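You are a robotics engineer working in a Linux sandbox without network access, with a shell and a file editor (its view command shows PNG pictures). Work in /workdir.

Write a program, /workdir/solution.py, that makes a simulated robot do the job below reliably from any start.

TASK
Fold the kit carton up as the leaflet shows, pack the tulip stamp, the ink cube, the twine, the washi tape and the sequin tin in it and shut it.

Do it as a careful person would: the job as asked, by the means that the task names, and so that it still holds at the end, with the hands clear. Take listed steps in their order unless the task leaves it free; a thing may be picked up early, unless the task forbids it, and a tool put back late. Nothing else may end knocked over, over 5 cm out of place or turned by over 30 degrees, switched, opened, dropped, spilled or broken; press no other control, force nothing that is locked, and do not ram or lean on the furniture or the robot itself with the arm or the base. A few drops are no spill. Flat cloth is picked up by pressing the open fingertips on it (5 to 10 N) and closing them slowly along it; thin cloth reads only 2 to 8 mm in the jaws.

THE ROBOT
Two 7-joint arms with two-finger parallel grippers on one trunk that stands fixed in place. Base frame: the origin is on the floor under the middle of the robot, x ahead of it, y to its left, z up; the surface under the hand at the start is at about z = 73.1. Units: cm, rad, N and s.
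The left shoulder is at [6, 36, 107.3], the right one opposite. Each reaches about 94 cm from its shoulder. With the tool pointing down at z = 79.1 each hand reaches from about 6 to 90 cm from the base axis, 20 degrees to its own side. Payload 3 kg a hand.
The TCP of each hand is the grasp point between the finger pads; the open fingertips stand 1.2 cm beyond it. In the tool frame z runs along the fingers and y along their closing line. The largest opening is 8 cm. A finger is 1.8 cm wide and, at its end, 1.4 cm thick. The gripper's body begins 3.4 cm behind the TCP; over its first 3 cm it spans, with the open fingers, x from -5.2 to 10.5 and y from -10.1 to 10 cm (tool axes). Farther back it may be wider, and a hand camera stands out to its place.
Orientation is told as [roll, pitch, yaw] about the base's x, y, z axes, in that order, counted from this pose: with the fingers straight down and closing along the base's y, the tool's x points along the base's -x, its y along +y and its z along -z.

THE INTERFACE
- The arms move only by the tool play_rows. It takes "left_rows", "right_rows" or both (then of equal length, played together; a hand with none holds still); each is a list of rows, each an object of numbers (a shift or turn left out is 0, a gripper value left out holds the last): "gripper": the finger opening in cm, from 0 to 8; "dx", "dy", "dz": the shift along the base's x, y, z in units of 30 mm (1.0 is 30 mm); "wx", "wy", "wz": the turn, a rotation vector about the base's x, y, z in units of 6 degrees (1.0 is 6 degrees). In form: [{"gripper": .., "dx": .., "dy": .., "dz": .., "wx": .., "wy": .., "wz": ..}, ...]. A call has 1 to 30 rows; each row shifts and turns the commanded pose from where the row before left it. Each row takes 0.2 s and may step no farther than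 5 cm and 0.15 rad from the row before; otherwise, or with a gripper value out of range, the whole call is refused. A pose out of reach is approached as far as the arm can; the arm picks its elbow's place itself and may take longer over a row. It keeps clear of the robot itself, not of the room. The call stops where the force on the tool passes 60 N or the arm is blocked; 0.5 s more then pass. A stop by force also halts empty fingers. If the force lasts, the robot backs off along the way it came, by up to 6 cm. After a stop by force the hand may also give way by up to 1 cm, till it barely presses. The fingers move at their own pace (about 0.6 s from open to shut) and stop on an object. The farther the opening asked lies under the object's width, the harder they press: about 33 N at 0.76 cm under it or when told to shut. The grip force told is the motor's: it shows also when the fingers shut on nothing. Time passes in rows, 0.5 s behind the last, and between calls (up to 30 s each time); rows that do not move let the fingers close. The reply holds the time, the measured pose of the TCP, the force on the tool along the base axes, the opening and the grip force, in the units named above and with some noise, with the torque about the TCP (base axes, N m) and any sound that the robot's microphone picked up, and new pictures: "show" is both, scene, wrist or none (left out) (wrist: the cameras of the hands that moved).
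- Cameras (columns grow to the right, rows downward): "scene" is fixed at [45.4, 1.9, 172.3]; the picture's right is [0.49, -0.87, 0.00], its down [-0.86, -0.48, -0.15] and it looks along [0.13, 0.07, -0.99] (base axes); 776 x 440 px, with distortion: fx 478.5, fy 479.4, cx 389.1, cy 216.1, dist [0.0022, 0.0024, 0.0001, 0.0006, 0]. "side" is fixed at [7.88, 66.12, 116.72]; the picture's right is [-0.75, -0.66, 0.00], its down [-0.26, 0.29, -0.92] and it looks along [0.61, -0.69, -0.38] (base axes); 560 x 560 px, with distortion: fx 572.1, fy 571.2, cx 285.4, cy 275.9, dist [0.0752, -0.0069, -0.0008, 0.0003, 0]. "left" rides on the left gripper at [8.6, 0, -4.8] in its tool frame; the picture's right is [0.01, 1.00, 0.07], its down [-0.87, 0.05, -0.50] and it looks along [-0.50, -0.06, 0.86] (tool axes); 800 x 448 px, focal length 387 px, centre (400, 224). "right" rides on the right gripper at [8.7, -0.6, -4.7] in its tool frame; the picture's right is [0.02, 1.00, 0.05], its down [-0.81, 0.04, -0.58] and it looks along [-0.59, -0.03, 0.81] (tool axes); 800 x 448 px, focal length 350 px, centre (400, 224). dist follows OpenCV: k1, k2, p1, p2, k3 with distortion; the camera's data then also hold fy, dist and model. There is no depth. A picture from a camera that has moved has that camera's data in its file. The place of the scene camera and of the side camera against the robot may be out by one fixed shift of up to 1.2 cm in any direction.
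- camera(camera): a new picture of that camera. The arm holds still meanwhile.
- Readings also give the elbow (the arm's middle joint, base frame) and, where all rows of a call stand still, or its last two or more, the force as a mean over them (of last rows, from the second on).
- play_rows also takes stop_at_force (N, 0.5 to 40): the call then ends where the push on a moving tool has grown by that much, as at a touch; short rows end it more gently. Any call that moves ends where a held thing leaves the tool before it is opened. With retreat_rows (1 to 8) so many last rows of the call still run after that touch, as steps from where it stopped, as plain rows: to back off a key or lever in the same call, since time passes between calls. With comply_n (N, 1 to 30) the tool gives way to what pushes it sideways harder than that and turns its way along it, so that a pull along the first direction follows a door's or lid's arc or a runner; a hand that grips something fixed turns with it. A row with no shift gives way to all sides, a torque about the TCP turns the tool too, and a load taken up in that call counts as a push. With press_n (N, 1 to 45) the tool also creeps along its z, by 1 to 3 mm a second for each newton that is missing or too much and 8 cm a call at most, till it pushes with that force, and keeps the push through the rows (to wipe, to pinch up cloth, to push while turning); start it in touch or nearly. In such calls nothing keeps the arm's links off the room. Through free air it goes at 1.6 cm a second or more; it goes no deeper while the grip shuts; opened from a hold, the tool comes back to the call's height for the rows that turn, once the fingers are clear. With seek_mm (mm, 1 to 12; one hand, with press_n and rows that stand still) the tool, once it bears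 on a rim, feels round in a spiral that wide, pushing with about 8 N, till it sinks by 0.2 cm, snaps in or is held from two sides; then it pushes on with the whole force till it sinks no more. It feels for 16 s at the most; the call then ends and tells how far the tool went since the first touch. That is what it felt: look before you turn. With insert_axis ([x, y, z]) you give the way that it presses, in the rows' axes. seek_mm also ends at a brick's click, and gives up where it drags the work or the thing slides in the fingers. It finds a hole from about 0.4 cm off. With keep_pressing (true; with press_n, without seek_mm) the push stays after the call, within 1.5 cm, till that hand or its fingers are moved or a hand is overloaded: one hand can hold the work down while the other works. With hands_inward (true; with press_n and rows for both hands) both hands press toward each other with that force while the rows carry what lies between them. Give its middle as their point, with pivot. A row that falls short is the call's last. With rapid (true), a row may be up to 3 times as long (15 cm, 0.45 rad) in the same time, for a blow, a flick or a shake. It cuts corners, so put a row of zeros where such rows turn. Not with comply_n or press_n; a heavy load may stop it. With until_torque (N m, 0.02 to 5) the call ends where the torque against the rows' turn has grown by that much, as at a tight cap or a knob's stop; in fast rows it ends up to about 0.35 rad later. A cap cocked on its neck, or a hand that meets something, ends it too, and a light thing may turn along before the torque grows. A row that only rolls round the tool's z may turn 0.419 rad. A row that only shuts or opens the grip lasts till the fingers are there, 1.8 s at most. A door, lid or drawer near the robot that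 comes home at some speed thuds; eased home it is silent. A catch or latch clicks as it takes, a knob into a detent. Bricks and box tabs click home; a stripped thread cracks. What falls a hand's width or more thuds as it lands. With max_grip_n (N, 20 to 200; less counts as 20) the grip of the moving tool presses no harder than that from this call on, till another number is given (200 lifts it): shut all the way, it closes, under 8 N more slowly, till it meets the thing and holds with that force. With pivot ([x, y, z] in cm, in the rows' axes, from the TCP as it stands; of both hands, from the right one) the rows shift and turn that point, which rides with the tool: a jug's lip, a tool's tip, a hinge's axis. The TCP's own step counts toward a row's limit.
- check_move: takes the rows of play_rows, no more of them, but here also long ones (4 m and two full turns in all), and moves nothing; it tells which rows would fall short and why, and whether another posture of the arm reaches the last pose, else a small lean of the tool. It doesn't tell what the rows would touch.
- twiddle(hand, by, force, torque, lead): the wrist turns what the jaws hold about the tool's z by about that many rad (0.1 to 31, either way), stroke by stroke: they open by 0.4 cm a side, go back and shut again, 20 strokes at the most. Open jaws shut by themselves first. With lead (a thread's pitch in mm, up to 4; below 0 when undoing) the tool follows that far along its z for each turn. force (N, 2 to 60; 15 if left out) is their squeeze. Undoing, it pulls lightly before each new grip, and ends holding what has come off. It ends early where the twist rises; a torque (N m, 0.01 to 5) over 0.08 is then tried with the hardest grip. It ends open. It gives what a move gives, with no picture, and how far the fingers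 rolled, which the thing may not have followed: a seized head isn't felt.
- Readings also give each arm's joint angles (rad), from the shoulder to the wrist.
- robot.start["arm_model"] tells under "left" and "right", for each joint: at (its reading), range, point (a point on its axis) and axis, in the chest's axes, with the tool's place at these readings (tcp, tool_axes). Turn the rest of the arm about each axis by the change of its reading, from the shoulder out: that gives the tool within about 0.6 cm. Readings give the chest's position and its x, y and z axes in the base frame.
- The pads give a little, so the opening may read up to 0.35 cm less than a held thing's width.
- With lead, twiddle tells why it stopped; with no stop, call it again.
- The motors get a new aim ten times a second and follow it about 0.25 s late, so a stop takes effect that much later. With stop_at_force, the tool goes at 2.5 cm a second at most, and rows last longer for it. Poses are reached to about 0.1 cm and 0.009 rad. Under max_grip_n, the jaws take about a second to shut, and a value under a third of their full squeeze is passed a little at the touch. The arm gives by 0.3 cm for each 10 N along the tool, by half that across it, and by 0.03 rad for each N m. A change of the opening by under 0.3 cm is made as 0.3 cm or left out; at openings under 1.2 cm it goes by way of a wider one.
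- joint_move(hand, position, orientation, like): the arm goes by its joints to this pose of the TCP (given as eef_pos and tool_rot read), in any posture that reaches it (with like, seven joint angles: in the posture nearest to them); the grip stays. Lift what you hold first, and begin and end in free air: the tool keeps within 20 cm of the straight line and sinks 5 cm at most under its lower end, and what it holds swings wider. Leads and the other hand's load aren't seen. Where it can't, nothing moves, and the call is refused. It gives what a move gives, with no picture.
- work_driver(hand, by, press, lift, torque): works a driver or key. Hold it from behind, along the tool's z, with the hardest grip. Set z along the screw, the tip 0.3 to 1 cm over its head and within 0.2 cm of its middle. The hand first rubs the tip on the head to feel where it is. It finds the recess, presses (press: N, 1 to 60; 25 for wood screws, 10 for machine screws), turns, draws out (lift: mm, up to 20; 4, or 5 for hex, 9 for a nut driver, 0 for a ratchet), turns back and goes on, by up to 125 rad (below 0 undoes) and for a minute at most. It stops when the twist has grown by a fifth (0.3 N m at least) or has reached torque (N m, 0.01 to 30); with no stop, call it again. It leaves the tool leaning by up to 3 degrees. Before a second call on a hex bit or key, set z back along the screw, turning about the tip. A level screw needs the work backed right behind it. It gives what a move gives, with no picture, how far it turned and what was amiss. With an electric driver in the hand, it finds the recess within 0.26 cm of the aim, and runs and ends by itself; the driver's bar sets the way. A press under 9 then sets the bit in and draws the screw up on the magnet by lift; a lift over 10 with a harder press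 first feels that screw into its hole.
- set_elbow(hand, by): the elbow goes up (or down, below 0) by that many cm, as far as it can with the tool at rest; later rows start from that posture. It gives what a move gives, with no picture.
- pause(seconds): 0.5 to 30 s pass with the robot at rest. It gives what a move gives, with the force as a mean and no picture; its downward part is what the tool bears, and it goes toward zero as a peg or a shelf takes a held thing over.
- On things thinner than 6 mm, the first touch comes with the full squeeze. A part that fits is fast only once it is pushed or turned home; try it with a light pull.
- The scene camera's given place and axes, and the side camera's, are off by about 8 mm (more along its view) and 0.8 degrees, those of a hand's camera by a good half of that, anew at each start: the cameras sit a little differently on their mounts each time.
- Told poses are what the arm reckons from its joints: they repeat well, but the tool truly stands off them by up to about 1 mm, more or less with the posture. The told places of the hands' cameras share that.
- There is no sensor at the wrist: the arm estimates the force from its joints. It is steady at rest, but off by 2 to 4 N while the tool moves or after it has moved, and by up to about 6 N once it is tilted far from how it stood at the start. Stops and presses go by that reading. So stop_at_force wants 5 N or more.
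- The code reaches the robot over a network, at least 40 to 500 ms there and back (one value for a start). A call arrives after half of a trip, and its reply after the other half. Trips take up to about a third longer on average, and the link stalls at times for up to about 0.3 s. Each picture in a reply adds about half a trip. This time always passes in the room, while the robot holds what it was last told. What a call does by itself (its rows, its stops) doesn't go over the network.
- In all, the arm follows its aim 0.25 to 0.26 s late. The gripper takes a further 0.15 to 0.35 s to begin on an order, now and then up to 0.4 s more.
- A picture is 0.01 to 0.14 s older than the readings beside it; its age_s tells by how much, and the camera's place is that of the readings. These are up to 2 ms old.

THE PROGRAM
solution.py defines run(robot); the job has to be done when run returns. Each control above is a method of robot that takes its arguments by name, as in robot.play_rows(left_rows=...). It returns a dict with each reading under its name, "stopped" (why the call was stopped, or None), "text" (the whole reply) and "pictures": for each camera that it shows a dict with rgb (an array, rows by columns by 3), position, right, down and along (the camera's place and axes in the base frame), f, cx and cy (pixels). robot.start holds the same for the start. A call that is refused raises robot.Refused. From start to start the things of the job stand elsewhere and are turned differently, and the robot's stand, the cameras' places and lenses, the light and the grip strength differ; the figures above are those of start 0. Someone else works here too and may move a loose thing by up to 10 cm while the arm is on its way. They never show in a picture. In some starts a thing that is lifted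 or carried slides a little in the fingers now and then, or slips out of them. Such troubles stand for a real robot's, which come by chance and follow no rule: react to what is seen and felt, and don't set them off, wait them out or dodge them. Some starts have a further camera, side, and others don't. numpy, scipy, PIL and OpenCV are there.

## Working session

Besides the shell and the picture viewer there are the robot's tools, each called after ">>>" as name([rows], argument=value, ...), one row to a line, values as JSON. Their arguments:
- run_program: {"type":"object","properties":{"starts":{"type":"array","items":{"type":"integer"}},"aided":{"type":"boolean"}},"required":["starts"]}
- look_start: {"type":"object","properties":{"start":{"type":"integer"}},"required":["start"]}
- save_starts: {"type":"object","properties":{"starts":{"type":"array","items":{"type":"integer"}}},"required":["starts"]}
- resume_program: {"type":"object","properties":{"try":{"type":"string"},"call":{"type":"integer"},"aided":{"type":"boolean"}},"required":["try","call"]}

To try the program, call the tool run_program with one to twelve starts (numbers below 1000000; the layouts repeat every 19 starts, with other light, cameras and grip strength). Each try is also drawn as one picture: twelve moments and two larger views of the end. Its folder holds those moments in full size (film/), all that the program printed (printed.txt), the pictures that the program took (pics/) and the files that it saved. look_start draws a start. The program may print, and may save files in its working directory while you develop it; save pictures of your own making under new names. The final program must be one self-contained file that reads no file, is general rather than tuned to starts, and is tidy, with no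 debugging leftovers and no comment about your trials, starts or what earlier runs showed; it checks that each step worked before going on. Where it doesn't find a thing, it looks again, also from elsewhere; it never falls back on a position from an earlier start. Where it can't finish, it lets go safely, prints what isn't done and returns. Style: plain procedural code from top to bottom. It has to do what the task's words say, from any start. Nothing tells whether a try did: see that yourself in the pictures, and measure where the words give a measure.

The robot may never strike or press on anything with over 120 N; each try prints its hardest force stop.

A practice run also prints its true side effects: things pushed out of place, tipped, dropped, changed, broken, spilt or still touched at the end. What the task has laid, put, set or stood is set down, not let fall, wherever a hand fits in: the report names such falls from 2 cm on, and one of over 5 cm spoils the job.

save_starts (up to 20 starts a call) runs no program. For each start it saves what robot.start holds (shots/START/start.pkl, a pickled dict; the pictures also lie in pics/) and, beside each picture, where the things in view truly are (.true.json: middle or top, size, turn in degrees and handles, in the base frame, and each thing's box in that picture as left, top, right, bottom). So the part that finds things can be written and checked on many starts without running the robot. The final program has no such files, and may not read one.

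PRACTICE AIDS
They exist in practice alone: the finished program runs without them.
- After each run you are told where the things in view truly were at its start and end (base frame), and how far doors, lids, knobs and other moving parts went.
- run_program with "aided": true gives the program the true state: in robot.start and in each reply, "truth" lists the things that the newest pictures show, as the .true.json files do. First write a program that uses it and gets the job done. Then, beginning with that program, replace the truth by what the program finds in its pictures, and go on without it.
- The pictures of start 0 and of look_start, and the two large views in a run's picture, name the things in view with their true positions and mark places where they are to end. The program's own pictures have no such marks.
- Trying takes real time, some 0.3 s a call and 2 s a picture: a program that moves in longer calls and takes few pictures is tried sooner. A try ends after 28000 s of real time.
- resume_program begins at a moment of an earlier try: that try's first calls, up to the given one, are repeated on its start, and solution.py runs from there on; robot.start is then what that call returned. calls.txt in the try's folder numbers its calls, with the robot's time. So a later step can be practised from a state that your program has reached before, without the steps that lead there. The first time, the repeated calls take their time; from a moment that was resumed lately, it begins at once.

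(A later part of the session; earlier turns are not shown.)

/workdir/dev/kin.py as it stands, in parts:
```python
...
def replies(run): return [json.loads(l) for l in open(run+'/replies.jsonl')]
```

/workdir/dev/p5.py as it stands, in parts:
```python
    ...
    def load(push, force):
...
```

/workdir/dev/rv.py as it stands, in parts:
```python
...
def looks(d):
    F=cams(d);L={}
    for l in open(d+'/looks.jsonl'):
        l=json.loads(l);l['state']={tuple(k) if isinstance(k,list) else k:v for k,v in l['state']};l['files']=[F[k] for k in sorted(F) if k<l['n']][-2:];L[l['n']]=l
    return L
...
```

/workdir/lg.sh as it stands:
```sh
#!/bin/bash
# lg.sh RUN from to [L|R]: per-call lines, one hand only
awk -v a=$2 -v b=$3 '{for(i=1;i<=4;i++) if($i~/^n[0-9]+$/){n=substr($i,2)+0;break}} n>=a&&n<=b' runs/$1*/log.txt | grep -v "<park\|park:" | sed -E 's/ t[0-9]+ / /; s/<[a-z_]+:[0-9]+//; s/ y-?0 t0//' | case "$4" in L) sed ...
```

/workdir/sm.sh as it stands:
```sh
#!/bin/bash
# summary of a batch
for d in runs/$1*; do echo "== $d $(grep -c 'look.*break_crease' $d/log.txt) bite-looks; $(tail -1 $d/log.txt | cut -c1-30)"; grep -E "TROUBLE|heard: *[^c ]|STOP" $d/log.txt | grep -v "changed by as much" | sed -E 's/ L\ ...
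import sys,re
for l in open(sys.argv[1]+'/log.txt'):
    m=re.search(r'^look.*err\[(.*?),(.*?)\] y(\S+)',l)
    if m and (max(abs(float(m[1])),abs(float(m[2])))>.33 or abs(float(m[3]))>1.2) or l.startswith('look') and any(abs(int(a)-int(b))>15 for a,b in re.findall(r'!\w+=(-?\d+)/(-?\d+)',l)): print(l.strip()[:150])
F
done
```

```bash
cd /workdir; ./sm.sh 058
```

```text
== runs/058_start54 12 bite-looks; STEP 11 pack n700 t2032 at 53.
TROUBLE n654 the tulip stamp was not gripped
  n671 t1921 release:687<set_down:707 heard: thud, thud
TROUBLE n700 not found: ink cube
== runs/058_start58 12 bite-looks; END 615 1766.5
== runs/058_start59 12 bite-looks; END 622 1954.2
  n481 t1493 travel:484<set_down:698 STOP:row 5 (left hand): the held thing left the tool; the commanded pose is now the measured o
TROUBLE n481 stopped in row 5 (left hand): the held thing left the tool; the commanded pose is now the measured one
look n262 require seen171 err[-0.38,-0.03] y0.6 ns=88 fs=80 fro=50 inn=7
== runs/058_start68 0 bite-looks; TROUBLE n113 the right arm fel
TROUBLE n109 the right arm fell short
TROUBLE n111 the right arm fell short
TROUBLE n113 the right arm fell short
```

```bash
cd /workdir; grep -E "^found|^STEP" runs/058_start54/log.txt | tail -n 14 | cut -c1-150; ./lg.sh 058_start54 618 672 R | grep -v "travel:484 R\[-1[0-9].[0-9]*,-4"
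```

```text
STEP 10 raise_back n514 t1441 at 53.85,-7.81,0.11,72.35
STEP 11 pack n539 t1523 at 53.99,-7.89,-0.19,72.35
found n541 ink cube left yaw-45 lean0 ink :0.88/0.21 sequ:0.91/0.07
found n559 sequin tin left yaw0 lean0 twin:0.91/0.07 sequ:0.93/0.27
found n577 twine left yaw15 lean0 sequ:0.71/54.64
found n588 twine left yaw0 lean0 twin:0.89/0.16
found n606 washi tape right yaw15 lean10 wash:0.72/0.10
found n622 washi tape right yaw15 lean0 wash:0.86/0.10
found n640 tulip stamp right yaw-45 lean0 tuli:0.49/0.07
found n651 tulip stamp right yaw-38 lean0 tuli:0.61/0.11
STEP 11 pack n658 t1885 at 53.99,-7.89,-0.19,72.35
found n660 tulip stamp right yaw-30 lean0 tuli:0.66/0.16
found n677 all right yaw0 lean0 wash:0.93/0.09 tuli:0.91/0.06 twin:0.95/0.14 sequ:0.94/0.10
STEP 11 pack n700 t2032 at 53.99,-7.89,-0.19,72.35
  n618 lift:461 R[26.97,-6.07,12.97] F[1,-0,-2] g5.12 C[-8.0,-16.7,0.2] y24 t0
  n619 lift:461 R[26.90,-6.06,21.93] F[-0,1,-1] g5.12 C[-8.0,-16.7,0.2] y24 t0
  n621 travel:484 R[26.95,-6.05,13.88] F[-1,-1,1] g8.0 C[-8.0,-16.7,0.2] y24 t0
found n622 washi tape right yaw15 lean0 wash:0.86/0.10
  n623 travel:484 R[26.98,-5.97,5.90] F[0,-1,-2] g6.59 C[-8.0,-16.7,0.2] y24 t0
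  n624 pick_up:672 R[26.99,-5.99,1.95] F[0,-2,-0] g6.59 C[-8.0,-16.7,0.2] y24 t0
  n625 pick_up:674 R[27.00,-6.00,1.96] F[0,-2,-0] g4.09 C[-8.0,-16.7,0.2] y24 t0
  n626 lift:461 R[26.96,-5.97,12.98] F[1,-1,-0] g4.09 C[-8.0,-16.7,0.2] y24 t0 wash[81.1,-13.9,12.0]t0
  n627 travel:484 R[9.85,3.87,12.98] F[-0,-1,-1] g4.09 C[-8.0,-16.7,0.2] y24 t0 wash[63.8,-3.8,12.0]t0
  n628 travel:484 R[-0.12,4.90,9.26] F[0,-2,0] g4.09 C[-8.0,-16.7,0.2] y24 t0 wash[53.9,-2.8,8.2]t0
  n629 set_down:699 R[-0.12,4.90,3.01] F[0,-1,0] g4.09 C[-8.0,-16.7,0.2] y24 t0 wash[53.9,-2.8,2.0]t0
  n630 set_down:700 R[-0.10,4.89,1.95] F[1,-2,1] g4.09 C[-8.0,-16.7,0.5] y24 t2 bac=8 wash[53.9,-2.8,0.9]t0 ink [45.8,-23.4,1.6]t2 STOP:row 11 (right hand): the force on the tool changed by 
  n631 release:686 R[-0.10,4.90,2.06] F[0,-1,-0] g5.08 C[-8.0,-16.7,0.2] y25 t1
  n632 release:687 R[-0.11,4.91,3.71] F[-1,-0,-1] g5.08 C[-8.0,-16.7,0.2] y25 t0
  n633 release:688 R[-0.11,4.90,3.72] F[-2,-1,-1] g0.0 C[-8.0,-16.7,0.2] y25 t0
  n634 release:693 R[-0.11,4.90,3.72] F[-2,-1,-1] g5.12 C[-8.0,-16.7,0.2] y25 t0
  n635 lift:461 R[-0.11,4.94,13.02] F[1,-2,-1] g5.12 C[-8.0,-16.7,0.2] y25 t0
  n636 lift:461 R[-0.17,4.88,22.02] F[-0,-1,-2] g5.12 C[-8.0,-16.7,0.2] y25 t0
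  n639 travel:484 R[-5.93,-24.12,14.01] F[0,-1,0] g8.0 C[-8.0,-16.7,0.2] y25 t0
found n640 tulip stamp right yaw-45 lean0 tuli:0.49/0.07
  n641 lift:461 R[-5.93,-24.13,22.05] F[3,-2,-1] g8.0 C[-8.0,-16.7,0.2] y25 t0
  n646 travel:484 R[12.10,-7.26,31.38] F[-0,-2,-1] g8.0 C[-8.0,-16.7,0.2] y25 t0
  n650 travel:484 R[-6.10,-28.53,14.04] F[0,-0,-0] g8.0 C[-8.0,-16.7,0.2] y25 t0
found n651 tulip stamp right yaw-38 lean0 tuli:0.61/0.11
  n652 lift:461 R[-6.15,-28.55,16.05] F[0,-1,-2] g8.0 C[-8.0,-16.7,0.2] y25 t0
  n653 travel:484 R[-6.35,-28.76,6.46] F[-3,-1,14] g6.55 C[-8.0,-16.6,0.2] y25 t0 ink [45.9,-23.5,1.2]t0
  n654 pick_up:672 R[-6.31,-28.75,6.50] F[-2,-2,7] g6.57 C[-7.9,-16.6,0.2] y25 t0 STOP:row 3 (right hand): the force on the tool changed by as much as was asked; the commanded 
TROUBLE n654 the tulip stamp was not gripped
  n655 let_go:1272 R[-6.32,-28.77,6.52] F[0,1,0] g7.58 C[-7.9,-16.6,0.2] y25 t0
  n656 lift:461 R[-6.39,-28.77,17.86] F[-0,-0,-2] g7.6 C[-7.9,-16.6,0.2] y25 t0
  n657 lift:461 R[-6.34,-28.73,21.85] F[-0,0,0] g7.6 C[-7.9,-16.6,0.2] y25 t0
STEP 11 pack n658 at 53.99,-7.89,-0.19,72.35
  n659 travel:484 R[-6.47,-28.77,13.89] F[1,-0,1] g8.0 C[-7.9,-16.6,0.2] y25 t0
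found n660 tulip stamp right yaw-30 lean0 tuli:0.66/0.16
  n661 lift:461 R[-6.43,-28.74,15.89] F[0,0,-1] g8.0 C[-7.9,-16.6,0.2] y25 t0
  n662 travel:484 R[-6.38,-28.83,5.88] F[0,-1,-0] g6.59 C[-7.9,-16.5,0.2] y25 t0
  n663 pick_up:672 R[-6.35,-28.84,2.03] F[-0,-2,3] g6.59 C[-8.2,-15.9,0.2] y25 t0 ink [45.7,-22.9,1.2]t0
  n664 pick_up:674 R[-6.32,-28.82,2.02] F[-1,-2,3] g4.37 C[-8.2,-15.9,0.2] y25 t0
  n665 lift:461 R[-6.38,-28.83,15.91] F[0,1,-1] g4.37 C[-8.2,-15.9,0.2] y25 t0 tuli[47.4,-36.7,15.0]t2
  n666 travel:484 R[9.86,3.87,12.90] F[-0,-0,-1] g4.35 C[-8.2,-15.9,0.2] y25 t0 bac=12 lid=-2 tuli[63.9,-4.2,12.0]t2
  n667 travel:484 R[-0.11,-4.99,9.25] F[-2,1,-0] g4.35 C[-8.2,-15.9,0.2] y25 t0 tuli[53.9,-13.0,8.2]t1
  n668 set_down:699 R[0.35,-4.75,4.55] F[4,-0,34] g4.35 C[-8.2,-15.9,1.0] y25 t6 ink [45.8,-22.8,2.1]t6 tuli[54.3,-12.8,3.6]t1
  n669 set_down:700 R[0.46,-4.78,4.44] F[-0,1,-0] g4.35 C[-8.6,-15.9,1.1] y26 t24 ink [44.7,-23.0,2.1]t24 STOP:row 5 (right hand): the force on the tool changed by as much as was asked; the 
  n670 release:686 R[0.48,-4.71,4.62] F[-1,-0,0] g5.35 C[-8.7,-16.0,1.2] y27 t26 ink [42.0,-23.3,0.9]t26 tuli[54.5,-12.7,1.0]t0
  n671 release:687 R[0.47,-4.77,6.30] F[-0,-0,-1] g5.35 C[-19.1,-12.2,-63.5] y166 t150 ink [10.3,-23.7,-69.1]t76heard: thud, thud
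  n672 release:688 R[0.47,-4.76,6.30] F[-0,-0,-1] g0.0 C[-19.6,-8.6,-66.8] y158 t173 ink [-13.7,-32.5,-71.1]t90
```

```bash
cd /workdir && ./lg.sh 058_start54 539 600 L | grep -E "travel|found|set_down:700|pick_up:674" | cut -c1-175; echo; ./lg.sh 058_start59 476 500 L | cut -c1-175
```

```text
  n540 travel:484 L[26.34,53.37,13.95] F[3,0,-2] g7.98 C[-0.2,0.2,0.2]
found n541 ink cube left yaw-45 lean0 ink :0.88/0.21 sequ:0.91/0.07
  n542 travel:484 L[26.20,53.18,5.94] F[1,1,-2] g6.17 C[-0.2,0.2,0.2]
  n544 pick_up:674 L[26.25,53.19,2.00] F[-0,2,-2] g3.74 C[-0.2,0.2,0.2] ink [80.2,45.3,1.0]t0
  n546 travel:484 L[9.88,3.82,13.05] F[3,2,-1] g3.74 C[-0.2,0.2,0.2] bac=40 ink [63.7,-4.1,12.1]t0
  n547 travel:484 L[-0.08,-0.17,9.27] F[2,2,-2] g3.74 C[-0.2,0.2,0.2] ink [53.7,-8.0,8.2]t0
  n549 set_down:700 L[0.00,-0.20,2.28] F[2,3,-0] g3.74 C[-0.2,0.2,0.2] ink [53.8,-8.1,1.4]t0 STOP:row 9 (left hand): the force on the tool changed by as much as was asked; the
  n558 travel:484 L[20.25,52.72,14.04] F[1,1,-3] g8.0 C[-0.2,0.2,0.2]
found n559 sequin tin left yaw0 lean0 twin:0.91/0.07 sequ:0.93/0.27
  n560 travel:484 L[19.98,52.66,5.98] F[3,0,-1] g6.4 C[-0.2,0.2,0.2]
  n562 pick_up:674 L[20.04,52.67,2.03] F[1,1,1] g4.12 C[-0.2,0.2,0.2]
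  n564 travel:484 L[9.89,3.82,13.11] F[2,2,0] g4.12 C[-4.0,-15.6,0.2] bac=50 lid=4 fla=114 ink [50.1,-22.7,1.4]t0 tuli[47.6,-35.2,1.0]t0 sequ[64.2,-4.1,12.0]t0
  n565 travel:484 L[-5.09,-0.11,9.40] F[1,2,-1] g4.12 C[-7.5,-16.4,0.2] y25 t1 bac=38 lid=-0 fla=64 ink [46.3,-23.4,1.4]t1 tuli[47.6,-36.5,1.0]t0 sequ[49.2,-8.0,8.2]t0
  n567 set_down:700 L[-5.08,-0.11,2.34] F[3,1,1] g4.12 C[-7.7,-16.3,1.2] y26 t8 bac=8 sequ[49.2,-7.9,1.2]t0 STOP:row 10 (left hand): the force on the tool changed by as much a
  n576 travel:484 L[14.31,52.26,13.97] F[-0,1,-1] g7.98 C[-8.0,-16.7,0.2] y24 t0
found n577 twine left yaw15 lean0 sequ:0.71/54.64
  n580 travel:484 L[18.07,22.85,33.18] F[1,0,-1] g7.98 C[-8.0,-16.7,0.2] y24 t0
  n583 travel:484 L[-14.23,59.85,33.71] F[1,1,-1] g7.98 C[-8.0,-16.7,0.2] y24 t0
  n587 travel:484 L[14.31,52.08,13.98] F[1,0,-3] g7.98 C[-8.0,-16.7,0.2] y24 t0
found n588 twine left yaw0 lean0 twin:0.89/0.16
  n589 travel:484 L[14.34,52.19,5.96] F[3,-0,-1] g5.96 C[-8.0,-16.7,0.2] y24 t0
  n591 pick_up:674 L[14.40,52.17,2.10] F[2,2,-0] g3.4 C[-8.0,-16.7,0.2] y24 t0
  n593 travel:484 L[10.06,3.94,13.04] F[1,2,-2] g3.4 C[-8.0,-16.7,0.2] y24 t0 twin[64.0,-4.0,11.9]t0
  n594 travel:484 L[5.03,-0.00,9.39] F[2,0,2] g3.4 C[-8.0,-16.7,0.2] y24 t0 twin[59.0,-7.9,8.2]t0
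  n596 set_down:700 L[5.06,-0.01,2.11] F[-1,1,-2] g3.4 C[-8.0,-16.7,0.2] y24 t0 twin[59.0,-7.9,1.0]t0 STOP:row 11 (left hand): the force on the tool changed by as much as was 

  n476 travel:484 L[31.03,42.95,5.98] F[-1,1,0] g6.4 C[0.0,0.1,0.2] y-1 t0
  n477 pick_up:672 L[31.03,42.92,2.05] F[-1,0,-1] g6.4 C[0.0,0.1,0.2] y-1 t0
  n478 pick_up:674 L[31.04,42.92,2.07] F[-1,-0,-1] g3.83 C[0.0,0.1,0.2] y-1 t0
  n479 lift:461 L[31.04,42.94,16.02] F[0,1,-0] g3.83 C[0.0,0.1,0.2] y-1 t0 twin[82.6,27.0,15.0]t0
  n480 travel:484 L[10.05,4.05,13.06] F[-0,1,-1] g3.83 C[0.0,0.1,0.2] y-1 t0 bac=40 twin[61.9,-12.1,12.0]t0
  n481 travel:484 L[5.87,2.49,11.48] F[-1,2,-0] g3.54 C[0.0,0.1,0.2] y-1 t0 twin[55.7,-13.2,1.3]t180 STOP:row 5 (left hand): the held thing left the tool; the commanded pose i
TROUBLE n481 stopped in row 5 (left hand): the held thing left the tool; the commanded pose is now the measured one
  n482 lift:461 L[5.89,2.49,16.03] F[-1,1,-0] g0.0 C[0.0,0.1,0.2] y-1 t0
  n483 travel:484 L[31.06,42.90,8.96] F[-0,1,0] g0.0 C[0.0,0.1,0.2] y-1 t0
  n484 set_down:699 L[31.08,42.92,2.73] F[-3,1,-1] g0.0 C[0.0,0.1,0.2] y-1 t0
  n485 set_down:700 L[31.02,42.90,1.21] F[-1,1,1] g0.0 C[0.0,0.1,0.2] y-1 t0
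  n486 lift:461 L[31.04,42.89,21.99] F[-2,2,1] g0.0 C[0.0,0.1,0.2] y-1 t0
STEP 11 pack n487 at 52.00,-16.24,0.50,72.95
  n488 travel:484 L[31.03,42.89,13.99] F[-1,0,-0] g7.96 C[0.0,0.1,0.2] y-1 t0
found n489 twine left yaw0 lean0 sequ:0.96/0.35
  n490 lift:461 L[31.03,42.89,22.05] F[-1,-1,0] g7.96 C[0.0,0.1,0.2] y-1 t0
  n492 travel:484 L[17.03,31.35,32.11] F[-2,1,-1] g7.96 C[0.0,0.1,0.2] y-1 t0
  n495 travel:484 L[-11.33,68.37,33.05] F[-1,2,-1] g7.96 C[0.0,0.1,0.2] y-1 t0
  n499 travel:484 L[-11.31,68.37,33.04] F[-1,4,-1] g7.96 C[0.0,0.1,0.2] y-1 t0
found n500 twine right yaw30 lean0 twin:0.94/0.18
```

```bash
cd /workdir && ./lg.sh 058_start59 590 622 | sed -E 's/ C\[[^]]*\]//' | cut -c1-170; ./lg.sh 058_start68 100 113 R | cut -c1-150
```

```text
STEP 12 shut n590 at 52.00,-16.24,0.50,72.95
  n591 travel:484 L[-11.38,68.37,33.06] F[-1,3,-0] g8.0 R[0.16,-9.97,18.01] F[-1,1,-1] g7.96 y-1 t0
look n593 shut seen238 err[-0.02,-0.06] y0.2 nw=96 fla=70
  n594 travel:484 L[0.02,43.99,22.02] F[-2,2,-1] g8.0 R[0.23,-10.05,18.02] F[-1,2,-1] g7.96
  n595 shut:1235 L[0.05,41.53,10.06] F[-2,2,1] g8.0 R[0.23,-10.05,18.02] F[-2,2,-1] g7.96
  n596 shut:1236 L[0.04,41.53,10.06] F[-1,1,0] g8.0 R[0.16,-9.88,6.80] F[0,-0,-0] g7.96
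  n597 shut:1237 L[0.02,41.53,10.07] F[-1,1,0] g8.0 R[0.20,-9.90,5.96] F[-2,-0,12] g7.96
  n598 shut:1238 L[0.04,28.19,5.63] F[0,1,-1] g8.0 R[0.21,-9.93,5.94] F[-2,-0,11] g7.96
  n599 shut:1239 L[-0.02,7.76,19.72] F[-0,3,-1] g8.0 R[0.22,-9.93,5.93] F[-2,-1,11] g7.96 lid=10
  n600 shut:1240 L[0.04,5.74,10.33] F[-1,2,2] g8.0 R[0.23,-9.93,5.93] F[-2,-1,10] g7.96 bac=90 lid=45
  n601 shut:1241 L[0.05,5.73,10.33] F[-2,3,2] g8.0 R[0.11,-9.81,7.05] F[-0,0,-2] g7.96
  n602 shut:1242 L[0.05,5.73,10.33] F[-2,2,2] g8.0 R[0.14,-15.47,7.33] F[-1,1,-1] g7.96
  n603 shut:1243 L[0.03,4.63,8.88] F[-1,3,1] g8.0 R[0.15,-15.47,7.33] F[-1,1,-1] g7.96 y1 t0 lid=64 ink [51.9,-21.1,1.3]t0
  n604 shut:1246 L[0.03,4.63,8.85] F[-1,2,2] g8.0 R[0.16,-6.58,14.59] F[-1,-1,-0] g4.36 y1 t0
  n605 shut:1248 L[0.04,4.60,8.83] F[-1,2,0] g8.0 R[0.17,-6.61,10.53] F[0,-0,1] g4.36 y1 t0 bac=88 lid=74 fla=64
  n606 shut:1249 L[0.06,10.28,4.35] F[-1,4,-1] g8.0 R[0.15,-6.64,10.53] F[-0,-1,0] g4.37 y1 t0
  n607 shut:1251 L[0.08,10.37,4.36] F[-1,6,-1] g8.0 R[0.13,-5.90,9.92] F[-1,-3,1] g4.38 y1 t0 lid=76 fla=81
  n608 shut:1251 L[0.11,10.44,4.36] F[-1,7,-0] g8.0 R[0.15,-5.16,9.76] F[-0,-4,1] g4.39 fbe=89 bac=86 fla=101
  n609 shut:1251 L[0.06,10.39,4.41] F[-1,6,-0] g8.0 R[0.15,-5.51,8.26] F[-6,-6,12] g4.38 lid=83
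  n610 shut:1252 L[0.05,10.25,4.40] F[-1,2,0] g8.0 R[0.19,-5.39,7.75] F[-1,1,1] g7.98 fla=92 wash[51.9,-11.5,1.2]t0 tuli[47.0,-16.8,1.4]t0 twin[51.7,-16.6,1.3]t180 sequ[5
  n611 shut:1254 L[-0.00,10.26,4.44] F[-1,3,-0] g8.0 R[0.24,-7.65,7.88] F[-11,-4,37] g8.0
  n612 dwell:406 L[0.01,10.26,4.43] F[-1,3,-0] g8.0 R[0.24,-7.67,7.77] F[-10,-3,35] g8.0 tuli[47.5,-16.9,1.4]t2
  n613 lift:461 L[0.06,10.25,4.38] F[-1,2,-1] g8.0 R[0.11,-7.68,18.02] F[-0,1,-1] g7.98 nw=104
  n614 shut:1257 L[0.03,17.43,12.03] F[0,3,0] g8.0 R[0.11,-7.66,18.00] F[-0,0,-1] g7.98
  n615 lift:461 L[0.06,17.43,22.05] F[1,1,1] g8.0 R[0.11,-7.65,18.00] F[0,0,-1] g7.98
look n619 require seen145 err[-0.04,-0.15] y0.3 fbe=77 bac=85 lid=85 !nw=96/104 fw=94 fla=90
  n620 lift:461 L[-11.70,68.69,33.02] F[-0,3,-0] g8.0 R[0.09,-7.21,21.99] F[-0,1,-0] g7.98
END 622 1954.2
  n100 set_down:699 R[21.46,-4.88,2.76] F[0,1,-2] g4.72 C[0.1,0.0,0.2] sequ[80.1,-28.0,1.7]t0
  n101 set_down:700 R[21.52,-4.86,2.01] F[1,3,0] g4.72 C[0.1,0.0,0.2] sequ[80.2,-28.0,1.0]t0 STOP:row 9 (right hand): the force on the tool changed by
  n102 release:686 R[21.52,-4.88,2.10] F[2,3,-0] g5.73 C[0.1,0.0,0.2]
  n103 release:687 R[21.51,-4.91,3.83] F[1,1,-0] g5.73 C[0.1,0.0,0.2]
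  n104 release:688 R[21.51,-4.91,3.83] F[1,2,-0] g0.0 C[0.1,0.0,0.2]
  n105 release:693 R[21.51,-4.91,3.83] F[1,2,-0] g5.74 C[0.1,0.0,0.2]
  n106 lift:461 R[21.47,-4.93,12.98] F[0,2,-1] g5.74 C[0.1,0.0,0.2]
  n107 lift:461 R[21.46,-4.91,22.00] F[0,3,-2] g5.74 C[0.1,0.0,0.2]
  n109 travel:484 R[22.53,-9.51,21.89] F[1,2,-2] g8.0 C[0.1,0.0,0.2]
TROUBLE n109 the right arm fell short
STEP 1 lay_out n110 at 61.93,-15.30,337.69,73.14
  n111 travel:484 R[22.60,-9.51,22.08] F[1,1,-2] g8.0 C[0.1,0.0,0.2]
TROUBLE n111 the right arm fell short
STEP 1 lay_out n112 at 61.93,-15.30,337.69,73.14
  n113 travel:484 R[22.68,-9.54,22.01] F[1,2,-2] g8.0 C[0.1,0.0,0.2]
TROUBLE n113 the right arm fell short
```

```bash
cd /workdir && python3 - <<'F'
import json,glob,numpy as np
for l in open('runs/058_start68/replies.jsonl'):
    r=json.loads(l)
    if r['n'] in(107,109): print(r['n'],[x[:330] for x in r['text'].split('\n') if not x.startswith(('left','chest','time','right_m','right_c','right_f','right_g'))])
S={}
for f in glob.glob('shots/*/pics/000_scene.true.json'):
    for t in json.load(open(f)):
        if t['name'] in('washi tape','ink cube','tulip stamp','twine','sequin tin'): S.setdefault(t['name'],[]).append(t['size']+[t['tilt']])
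for k,v in S.items(): v=np.array(v);print(k,len(v),v.min(0),v.max(0))
F
grep -h "^found" runs/05[378]*/log.txt | awk '{$1="";$2="";print}' | cut -c1-110 | sort | uniq | head -70
```

```text
107 ['right_eef_pos: [79.92, -27.99, 95.14]', 'right_tool_rot: [-0.002, 0.004, -0.002]', 'right_joint angles: [0.134, 0.742, -0.037, 1.276, 0.026, 1.127, 0.098]', 'right_elbow: [33.21, -32.62, 125.0]', "right joints allow a turn about the tool's z of: [2.094, -4.014]"]
109 ['right_eef_pos: [79.16, -32.65, 95.03]', 'right_tool_rot: [0.004, 0.344, 0.513]', 'right_joint angles: [0.098, 1.126, -0.031, 0.562, -0.113, 1.768, -0.438]', 'right_elbow: [37.91, -33.1, 113.49]', 'right hand out of reach, approached as far as the arm can: row 17 (row 17: the arm is stretched; short by 0.5 cm and 0.0 rad)', "right joints allow a turn about the tool's z of: [2.618, -3.142]"]
  all right yaw0 lean0 wash:0.93/0.09 tuli:0.91/0.06 twin:0.95/0.14 sequ:0.94/0.10
  all right yaw0 lean0 wash:0.94/0.12 ink :0.88/0.01 tuli:0.91/0.12 sequ:0.94/0.21
  all right yaw0 lean0 wash:0.95/0.01 ink :0.91/0.11 tuli:0.92/0.08 twin:0.77/0.05 sequ:0.95/0.20
  all right yaw0 lean0 wash:0.97/0.07 ink :0.85/0.08 tuli:0.89/0.10 twin:0.76/0.07 sequ:0.95/0.12
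  ink cube left yaw-202 lean33
  ink cube left yaw-202 lean33 ink :0.89/0.05
  ink cube left yaw-45 lean0 ink :0.88/0.21 sequ:0.91/0.07
  ink cube left yaw0 lean0 ink :0.87/0.10 twin:0.64/0.00 sequ:0.50/18.49
  ink cube left yaw15 lean0 ink :0.90/0.10
  ink cube left yaw15 lean0 ink :0.91/0.10
  ink cube left yaw8 lean10 ink :0.86/0.20 twin:0.62/0.10 sequ:0.51/18.48
  ink cube right yaw-82 lean0 ink :0.89/0.07
  ink cube right yaw-82 lean0 ink :0.89/0.11
  ink cube right yaw22 lean0 ink :0.92/0.05
  ink cube right yaw30 lean0 ink :0.95/0.15
  sequin tin left yaw-15 lean0 wash:0.91/0.14 sequ:0.96/0.22
  sequin tin left yaw-45 lean0 sequ:0.92/0.11
  sequin tin left yaw-45 lean0 sequ:0.93/0.11
  sequin tin left yaw-75 lean0 sequ:0.95/0.18
  sequin tin left yaw0 lean0 twin:0.91/0.07 sequ:0.93/0.27
  sequin tin right yaw15 lean0 sequ:0.95/0.34
  sequin tin right yaw15 lean0 wash:0.83/0.25 sequ:0.94/0.18
  tulip stamp left yaw-30 lean0 ink :0.86/0.16 tuli:0.89/0.00
  tulip stamp left yaw-30 lean0 tuli:0.91/0.11 sequ:0.96/0.43
  tulip stamp left yaw-68 lean0 tuli:0.88/0.07 twin:0.94/0.07 sequ:0.95/0.45
  tulip stamp left yaw-68 lean0 tuli:0.89/0.07 twin:0.93/0.07 sequ:0.95/0.45
  tulip stamp left yaw-8 lean0 tuli:0.91/0.14
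  tulip stamp left yaw0 lean0
  tulip stamp left yaw0 lean0 tuli:0.84/0.16
  tulip stamp left yaw0 lean0 tuli:0.84/0.18
  tulip stamp left yaw0 lean0 wash:0.85/0.21 ink :0.85/0.20 tuli:0.89/0.11
  tulip stamp left yaw0 lean0 wash:0.87/0.14 ink :0.85/0.20 tuli:0.88/0.11
  tulip stamp left yaw30 lean0 tuli:0.89/0.18
  tulip stamp right yaw-30 lean0 tuli:0.66/0.16
  tulip stamp right yaw-38 lean0 tuli:0.61/0.11
  tulip stamp right yaw-45 lean0 tuli:0.49/0.07
  tulip stamp right yaw45 lean10 tuli:0.86/0.11
  tulip stamp right yaw45 lean10 wash:0.49/0.32 tuli:0.86/0.11 sequ:0.46/61.54
  twine left yaw-15 lean18 ink :0.88/0.07 twin:0.90/0.11
  twine left yaw-15 lean18 ink :0.90/0.21 twin:0.94/0.11
  twine left yaw-30 lean0 tuli:0.51/1.60 twin:0.95/0.10 sequ:0.95/0.72
  twine left yaw-30 lean0 tuli:0.52/1.59 twin:0.94/0.10 sequ:0.95/0.72
  twine left yaw0 lean0 sequ:0.96/0.35
  twine left yaw0 lean0 tuli:0.45/0.71 twin:0.95/0.05 sequ:0.96/0.38
  twine left yaw0 lean0 twin:0.89/0.16
  twine left yaw15 lean0 sequ:0.71/54.64
  twine right yaw15 lean0 ink :0.86/0.14 twin:0.92/0.18
  twine right yaw15 lean0 twin:0.91/0.11
  twine right yaw15 lean0 twin:0.93/0.11
  twine right yaw15 lean0 twin:0.94/0.07 sequ:0.77/0.29
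  twine right yaw15 lean18 twin:0.92/0.11
  twine right yaw30 lean0 twin:0.94/0.18
  washi tape left yaw-15 lean0 wash:0.90/0.15 ink :0.67/0.41 tuli:0.88/0.11
  washi tape left yaw-15 lean0 wash:0.91/0.11 tuli:0.87/0.20
  washi tape left yaw-30 lean0 wash:0.89/0.16 tuli:0.86/0.18
  washi tape right yaw0 lean0 wash:0.95/0.14
  washi tape right yaw15 lean0 wash:0.86/0.10
  washi tape right yaw15 lean10 wash:0.72/0.10Traceback (most recent call last):
  File "<stdin>", line 8, in <module>
TypeError: string indices must be integers, not 'str'
```

```bash
cd /workdir && for r in 057_start60 058_start58 046_start51; do grep -B8 -A1 "dwell.*shut" runs/$r/log.txt | sed -E 's/ C\[[^]]*\]//; s/ t[0-9]+ / /' | cut -c1-140; grep "^look" runs/$r/log.txt | tail -1; done; python3 - <<'F'
import json,glob,numpy as np
S={}
for f in glob.glob('shots/*/pics/000_*.true.json'):
    r=json.load(open(f))
    for t in r['things']:
        if t['name'] in('washi tape','ink cube','tulip stamp','twine','sequin tin'): S.setdefault(t['name'],[]).append(t['size']+[t['tilt']])
for k,v in S.items(): v=np.array(v);print(k,len(v),v.min(0),v.max(0))
for r in('057_start60','058_start58','058_start59'):
    T=json.loads(open(f'runs/{r}/looks.jsonl').readlines()[-1])['truth'];print({k[11:]:v['now'] for k,v in T.items() if 'now' in v and('lid' in k or 'back wall' in k or 'side' in k)})
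F
```

```text
  n576 shut:1243 L[-0.10,4.61,8.89] F[-2,1,0] g7.99 R[-0.05,-6.56,14.51] F[1,-1,1] g4.4 y-0 t0
  n577 shut:1245 L[-0.09,4.62,8.86] F[-1,1,-1] g7.99 R[-0.05,-6.51,10.50] F[1,-1,2] g4.4 y-0 t0 bac=89 lid=73 fla=65 wash[48.0,-3.3,1.3]t0 i
  n578 shut:1246 L[-0.08,10.33,4.44] F[-1,1,-1] g7.99 R[-0.05,-6.56,10.51] F[1,-2,1] g4.4 y-0 t0
  n579 shut:1248 L[-0.08,10.45,4.45] F[-1,4,-1] g7.99 R[-0.06,-5.83,9.92] F[-1,-4,1] g4.42 y-0 t0 lid=76 fla=81
  n580 shut:1248 L[-0.06,10.50,4.45] F[-0,5,-2] g7.99 R[0.01,-5.17,9.71] F[1,-6,2] g4.44 y-0 t0 bac=86 lid=78 fla=98
  n581 shut:1248 L[-0.05,10.54,4.44] F[-0,6,-1] g7.99 R[-0.04,-5.54,7.90] F[2,-6,5] g4.42 y-0 t0 lid=85 fla=92 sequ[53.3,-3.2,1.2]t0
  n582 shut:1249 L[-0.10,10.31,4.44] F[0,1,-1] g7.99 R[-0.06,-5.34,7.68] F[2,1,-1] g7.99 y-0 t0 tuli[57.9,-3.6,1.3]t0
  n583 shut:1251 L[-0.14,10.31,4.47] F[0,1,-1] g7.99 R[0.07,-7.65,7.53] F[-6,-6,26] g7.99 y-0 t0
  n584 dwell:406<shut:1252 L[-0.09,10.31,4.44] F[-0,2,-1] g7.99 R[-0.06,-7.63,6.24] F[1,-1,1] g7.99 y-0 t0 fla=88
  n585 lift:461<shut:1253 L[-0.10,10.30,4.44] F[0,1,-1] g7.99 R[-0.09,-7.64,18.01] F[1,0,-0] g7.99 y-0 t0 lid=92 nw=95
look n591 require seen153 err[-0.15,-0.09] y-0.3 nbe=83 bac=87 lid=90 fla=90
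  n597 shut:1246 L[-0.11,4.71,8.84] F[1,-0,3] g8.01 R[-0.07,-6.35,14.56] F[2,1,-1] g4.41 y-0 t0
  n598 shut:1248 L[-0.11,4.69,8.81] F[2,-0,2] g8.01 R[-0.04,-6.44,10.55] F[1,0,1] g4.41 y-0 t0 lid=72 wash[57.6,-13.0,1.4]t0 ink [62.6,-12.8
  n599 shut:1249 L[-0.08,10.46,4.40] F[1,3,-2] g8.01 R[-0.01,-6.53,10.62] F[1,-3,1] g4.41 y-0 t0 fla=64 wash[57.6,-13.3,1.4]t0 ink [62.7,-13
  n600 shut:1251 L[-0.06,10.44,4.40] F[0,4,-2] g8.01 R[-0.06,-5.75,10.08] F[2,-3,0] g4.44 y-0 t0 bac=88 lid=75 fla=84 twin[57.5,-8.1,1.4]t0
  n601 shut:1251 L[-0.04,10.49,4.38] F[2,5,-1] g8.01 R[-0.02,-5.04,9.83] F[3,-6,1] g4.44 y-0 t0 nbe=89 bac=86 lid=77 fla=103 ink [62.7,-13.4
  n602 shut:1251 L[-0.00,10.56,4.38] F[1,7,-1] g8.01 R[-0.01,-5.44,7.96] F[2,-6,2] g4.48 y-0 t0 lid=84 fla=97
  n603 shut:1252 L[-0.07,10.31,4.39] F[0,0,-0] g8.01 R[-0.09,-5.22,7.78] F[0,-1,-1] g7.98 y-0 t0 fla=92 wash[57.6,-13.7,1.4]t0 twin[57.5,-8.
  n604 shut:1254 L[-0.07,10.32,4.39] F[0,0,-0] g8.01 R[-0.09,-7.48,6.33] F[3,-0,0] g7.98 y-0 t0 fla=88
  n605 dwell:406<shut:1255 L[-0.07,10.32,4.39] F[0,0,-0] g8.01 R[-0.10,-7.47,6.33] F[3,-0,-0] g7.98 y-0 t0
  n606 lift:461<shut:1256 L[-0.08,10.31,4.39] F[1,0,-1] g8.01 R[-0.07,-7.51,18.09] F[0,-0,-2] g7.98 y-0 t0 lid=91
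look n612 require seen181 err[0.06,-0.02] y-0.0 bac=89 lid=90 fla=90
  n594 shut:1213 L[-0.03,4.58,8.84] F[-2,-3,2] g7.98 R[0.07,-6.57,14.60] F[2,-1,3] g4.41 y-0 t0
  n595 shut:1215 L[-0.03,4.57,8.84] F[-2,-2,1] g8.02 R[0.06,-6.59,10.54] F[2,1,3] g4.41 y-0 t0 lid=72 wash[60.7,-14.7,1.2]t0 ink [55.7,-14.7
  n596 shut:1216 L[0.03,10.35,4.43] F[-2,1,1] g8.02 R[0.08,-6.63,10.61] F[1,-2,3] g4.41 y-0 t0 fla=63
  n597 shut:1218 L[0.08,10.42,4.40] F[-2,1,1] g8.02 R[0.09,-5.89,10.02] F[-0,-5,5] g4.41 y1 t0 bac=88 lid=75 fla=80 ink [55.7,-15.0,1.3]t0 t
  n598 shut:1218 L[0.08,10.42,4.39] F[-1,2,-0] g8.02 R[0.07,-5.10,9.75] F[2,-5,4] g4.45 y1 t0 fbe=89 bac=86 lid=77 fla=103 wash[60.8,-15.1,1
  n599 shut:1218 L[0.09,10.47,4.38] F[-1,3,0] g8.02 R[0.07,-5.51,7.89] F[1,-5,7] g4.48 y-0 t0 lid=85 fla=96
  n600 shut:1219 L[0.01,10.28,4.43] F[-1,-2,0] g8.02 R[0.08,-5.36,7.75] F[1,0,3] g7.98 y-0 t0 fla=92 ink [55.7,-15.3,1.3]t0 tuli[50.7,-15.3,
  n601 shut:1221 L[-0.02,10.32,4.47] F[-1,-1,0] g8.02 R[0.21,-7.62,7.36] F[-3,-6,27] g7.98 y1 t0
  n602 dwell:406<shut:1222 L[-0.01,10.27,4.45] F[-1,-2,0] g8.02 R[0.03,-7.57,6.28] F[2,0,3] g7.98 y1 t0 fla=88
  n603 lift:461<shut:1223 L[-0.01,10.26,4.44] F[-2,-1,0] g8.02 R[0.02,-7.59,18.08] F[2,1,2] g7.98 y1 t0 lid=92 fw=94
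look n609 require seen128 err[-0.06,-0.28] y-0.4 fro=94/89 top=77/87 inn=98/92
tulip stamp 160 [3.6 4.4 2.  0. ] [3.6 4.4 2.  8. ]
ink cube 160 [3.3 3.3 1.8 0. ] [3.8 3.8 2.  0. ]
twine 160 [3.5 3.5 1.9 0. ] [4.1 4.1 2.2 5. ]
washi tape 160 [4.1 4.1 1.7 0. ] [4.7 4.7 1.9 0. ]
sequin tin 160 [4.2 4.2 1.7 0. ] [4.9 4.9 1.9 0. ]
{'lid flap': 87.7, 'lid': 92.0, 'left lid wing': 94.7, 'right lid wing': 96.6}
{'lid flap': 88.2, 'lid': 91.3, 'left lid wing': 95.8, 'right lid wing': 94.7}
{'lid flap': 91.9, 'lid': 83.6, 'left lid wing': 103.5, 'right lid wing': 96.1}
```

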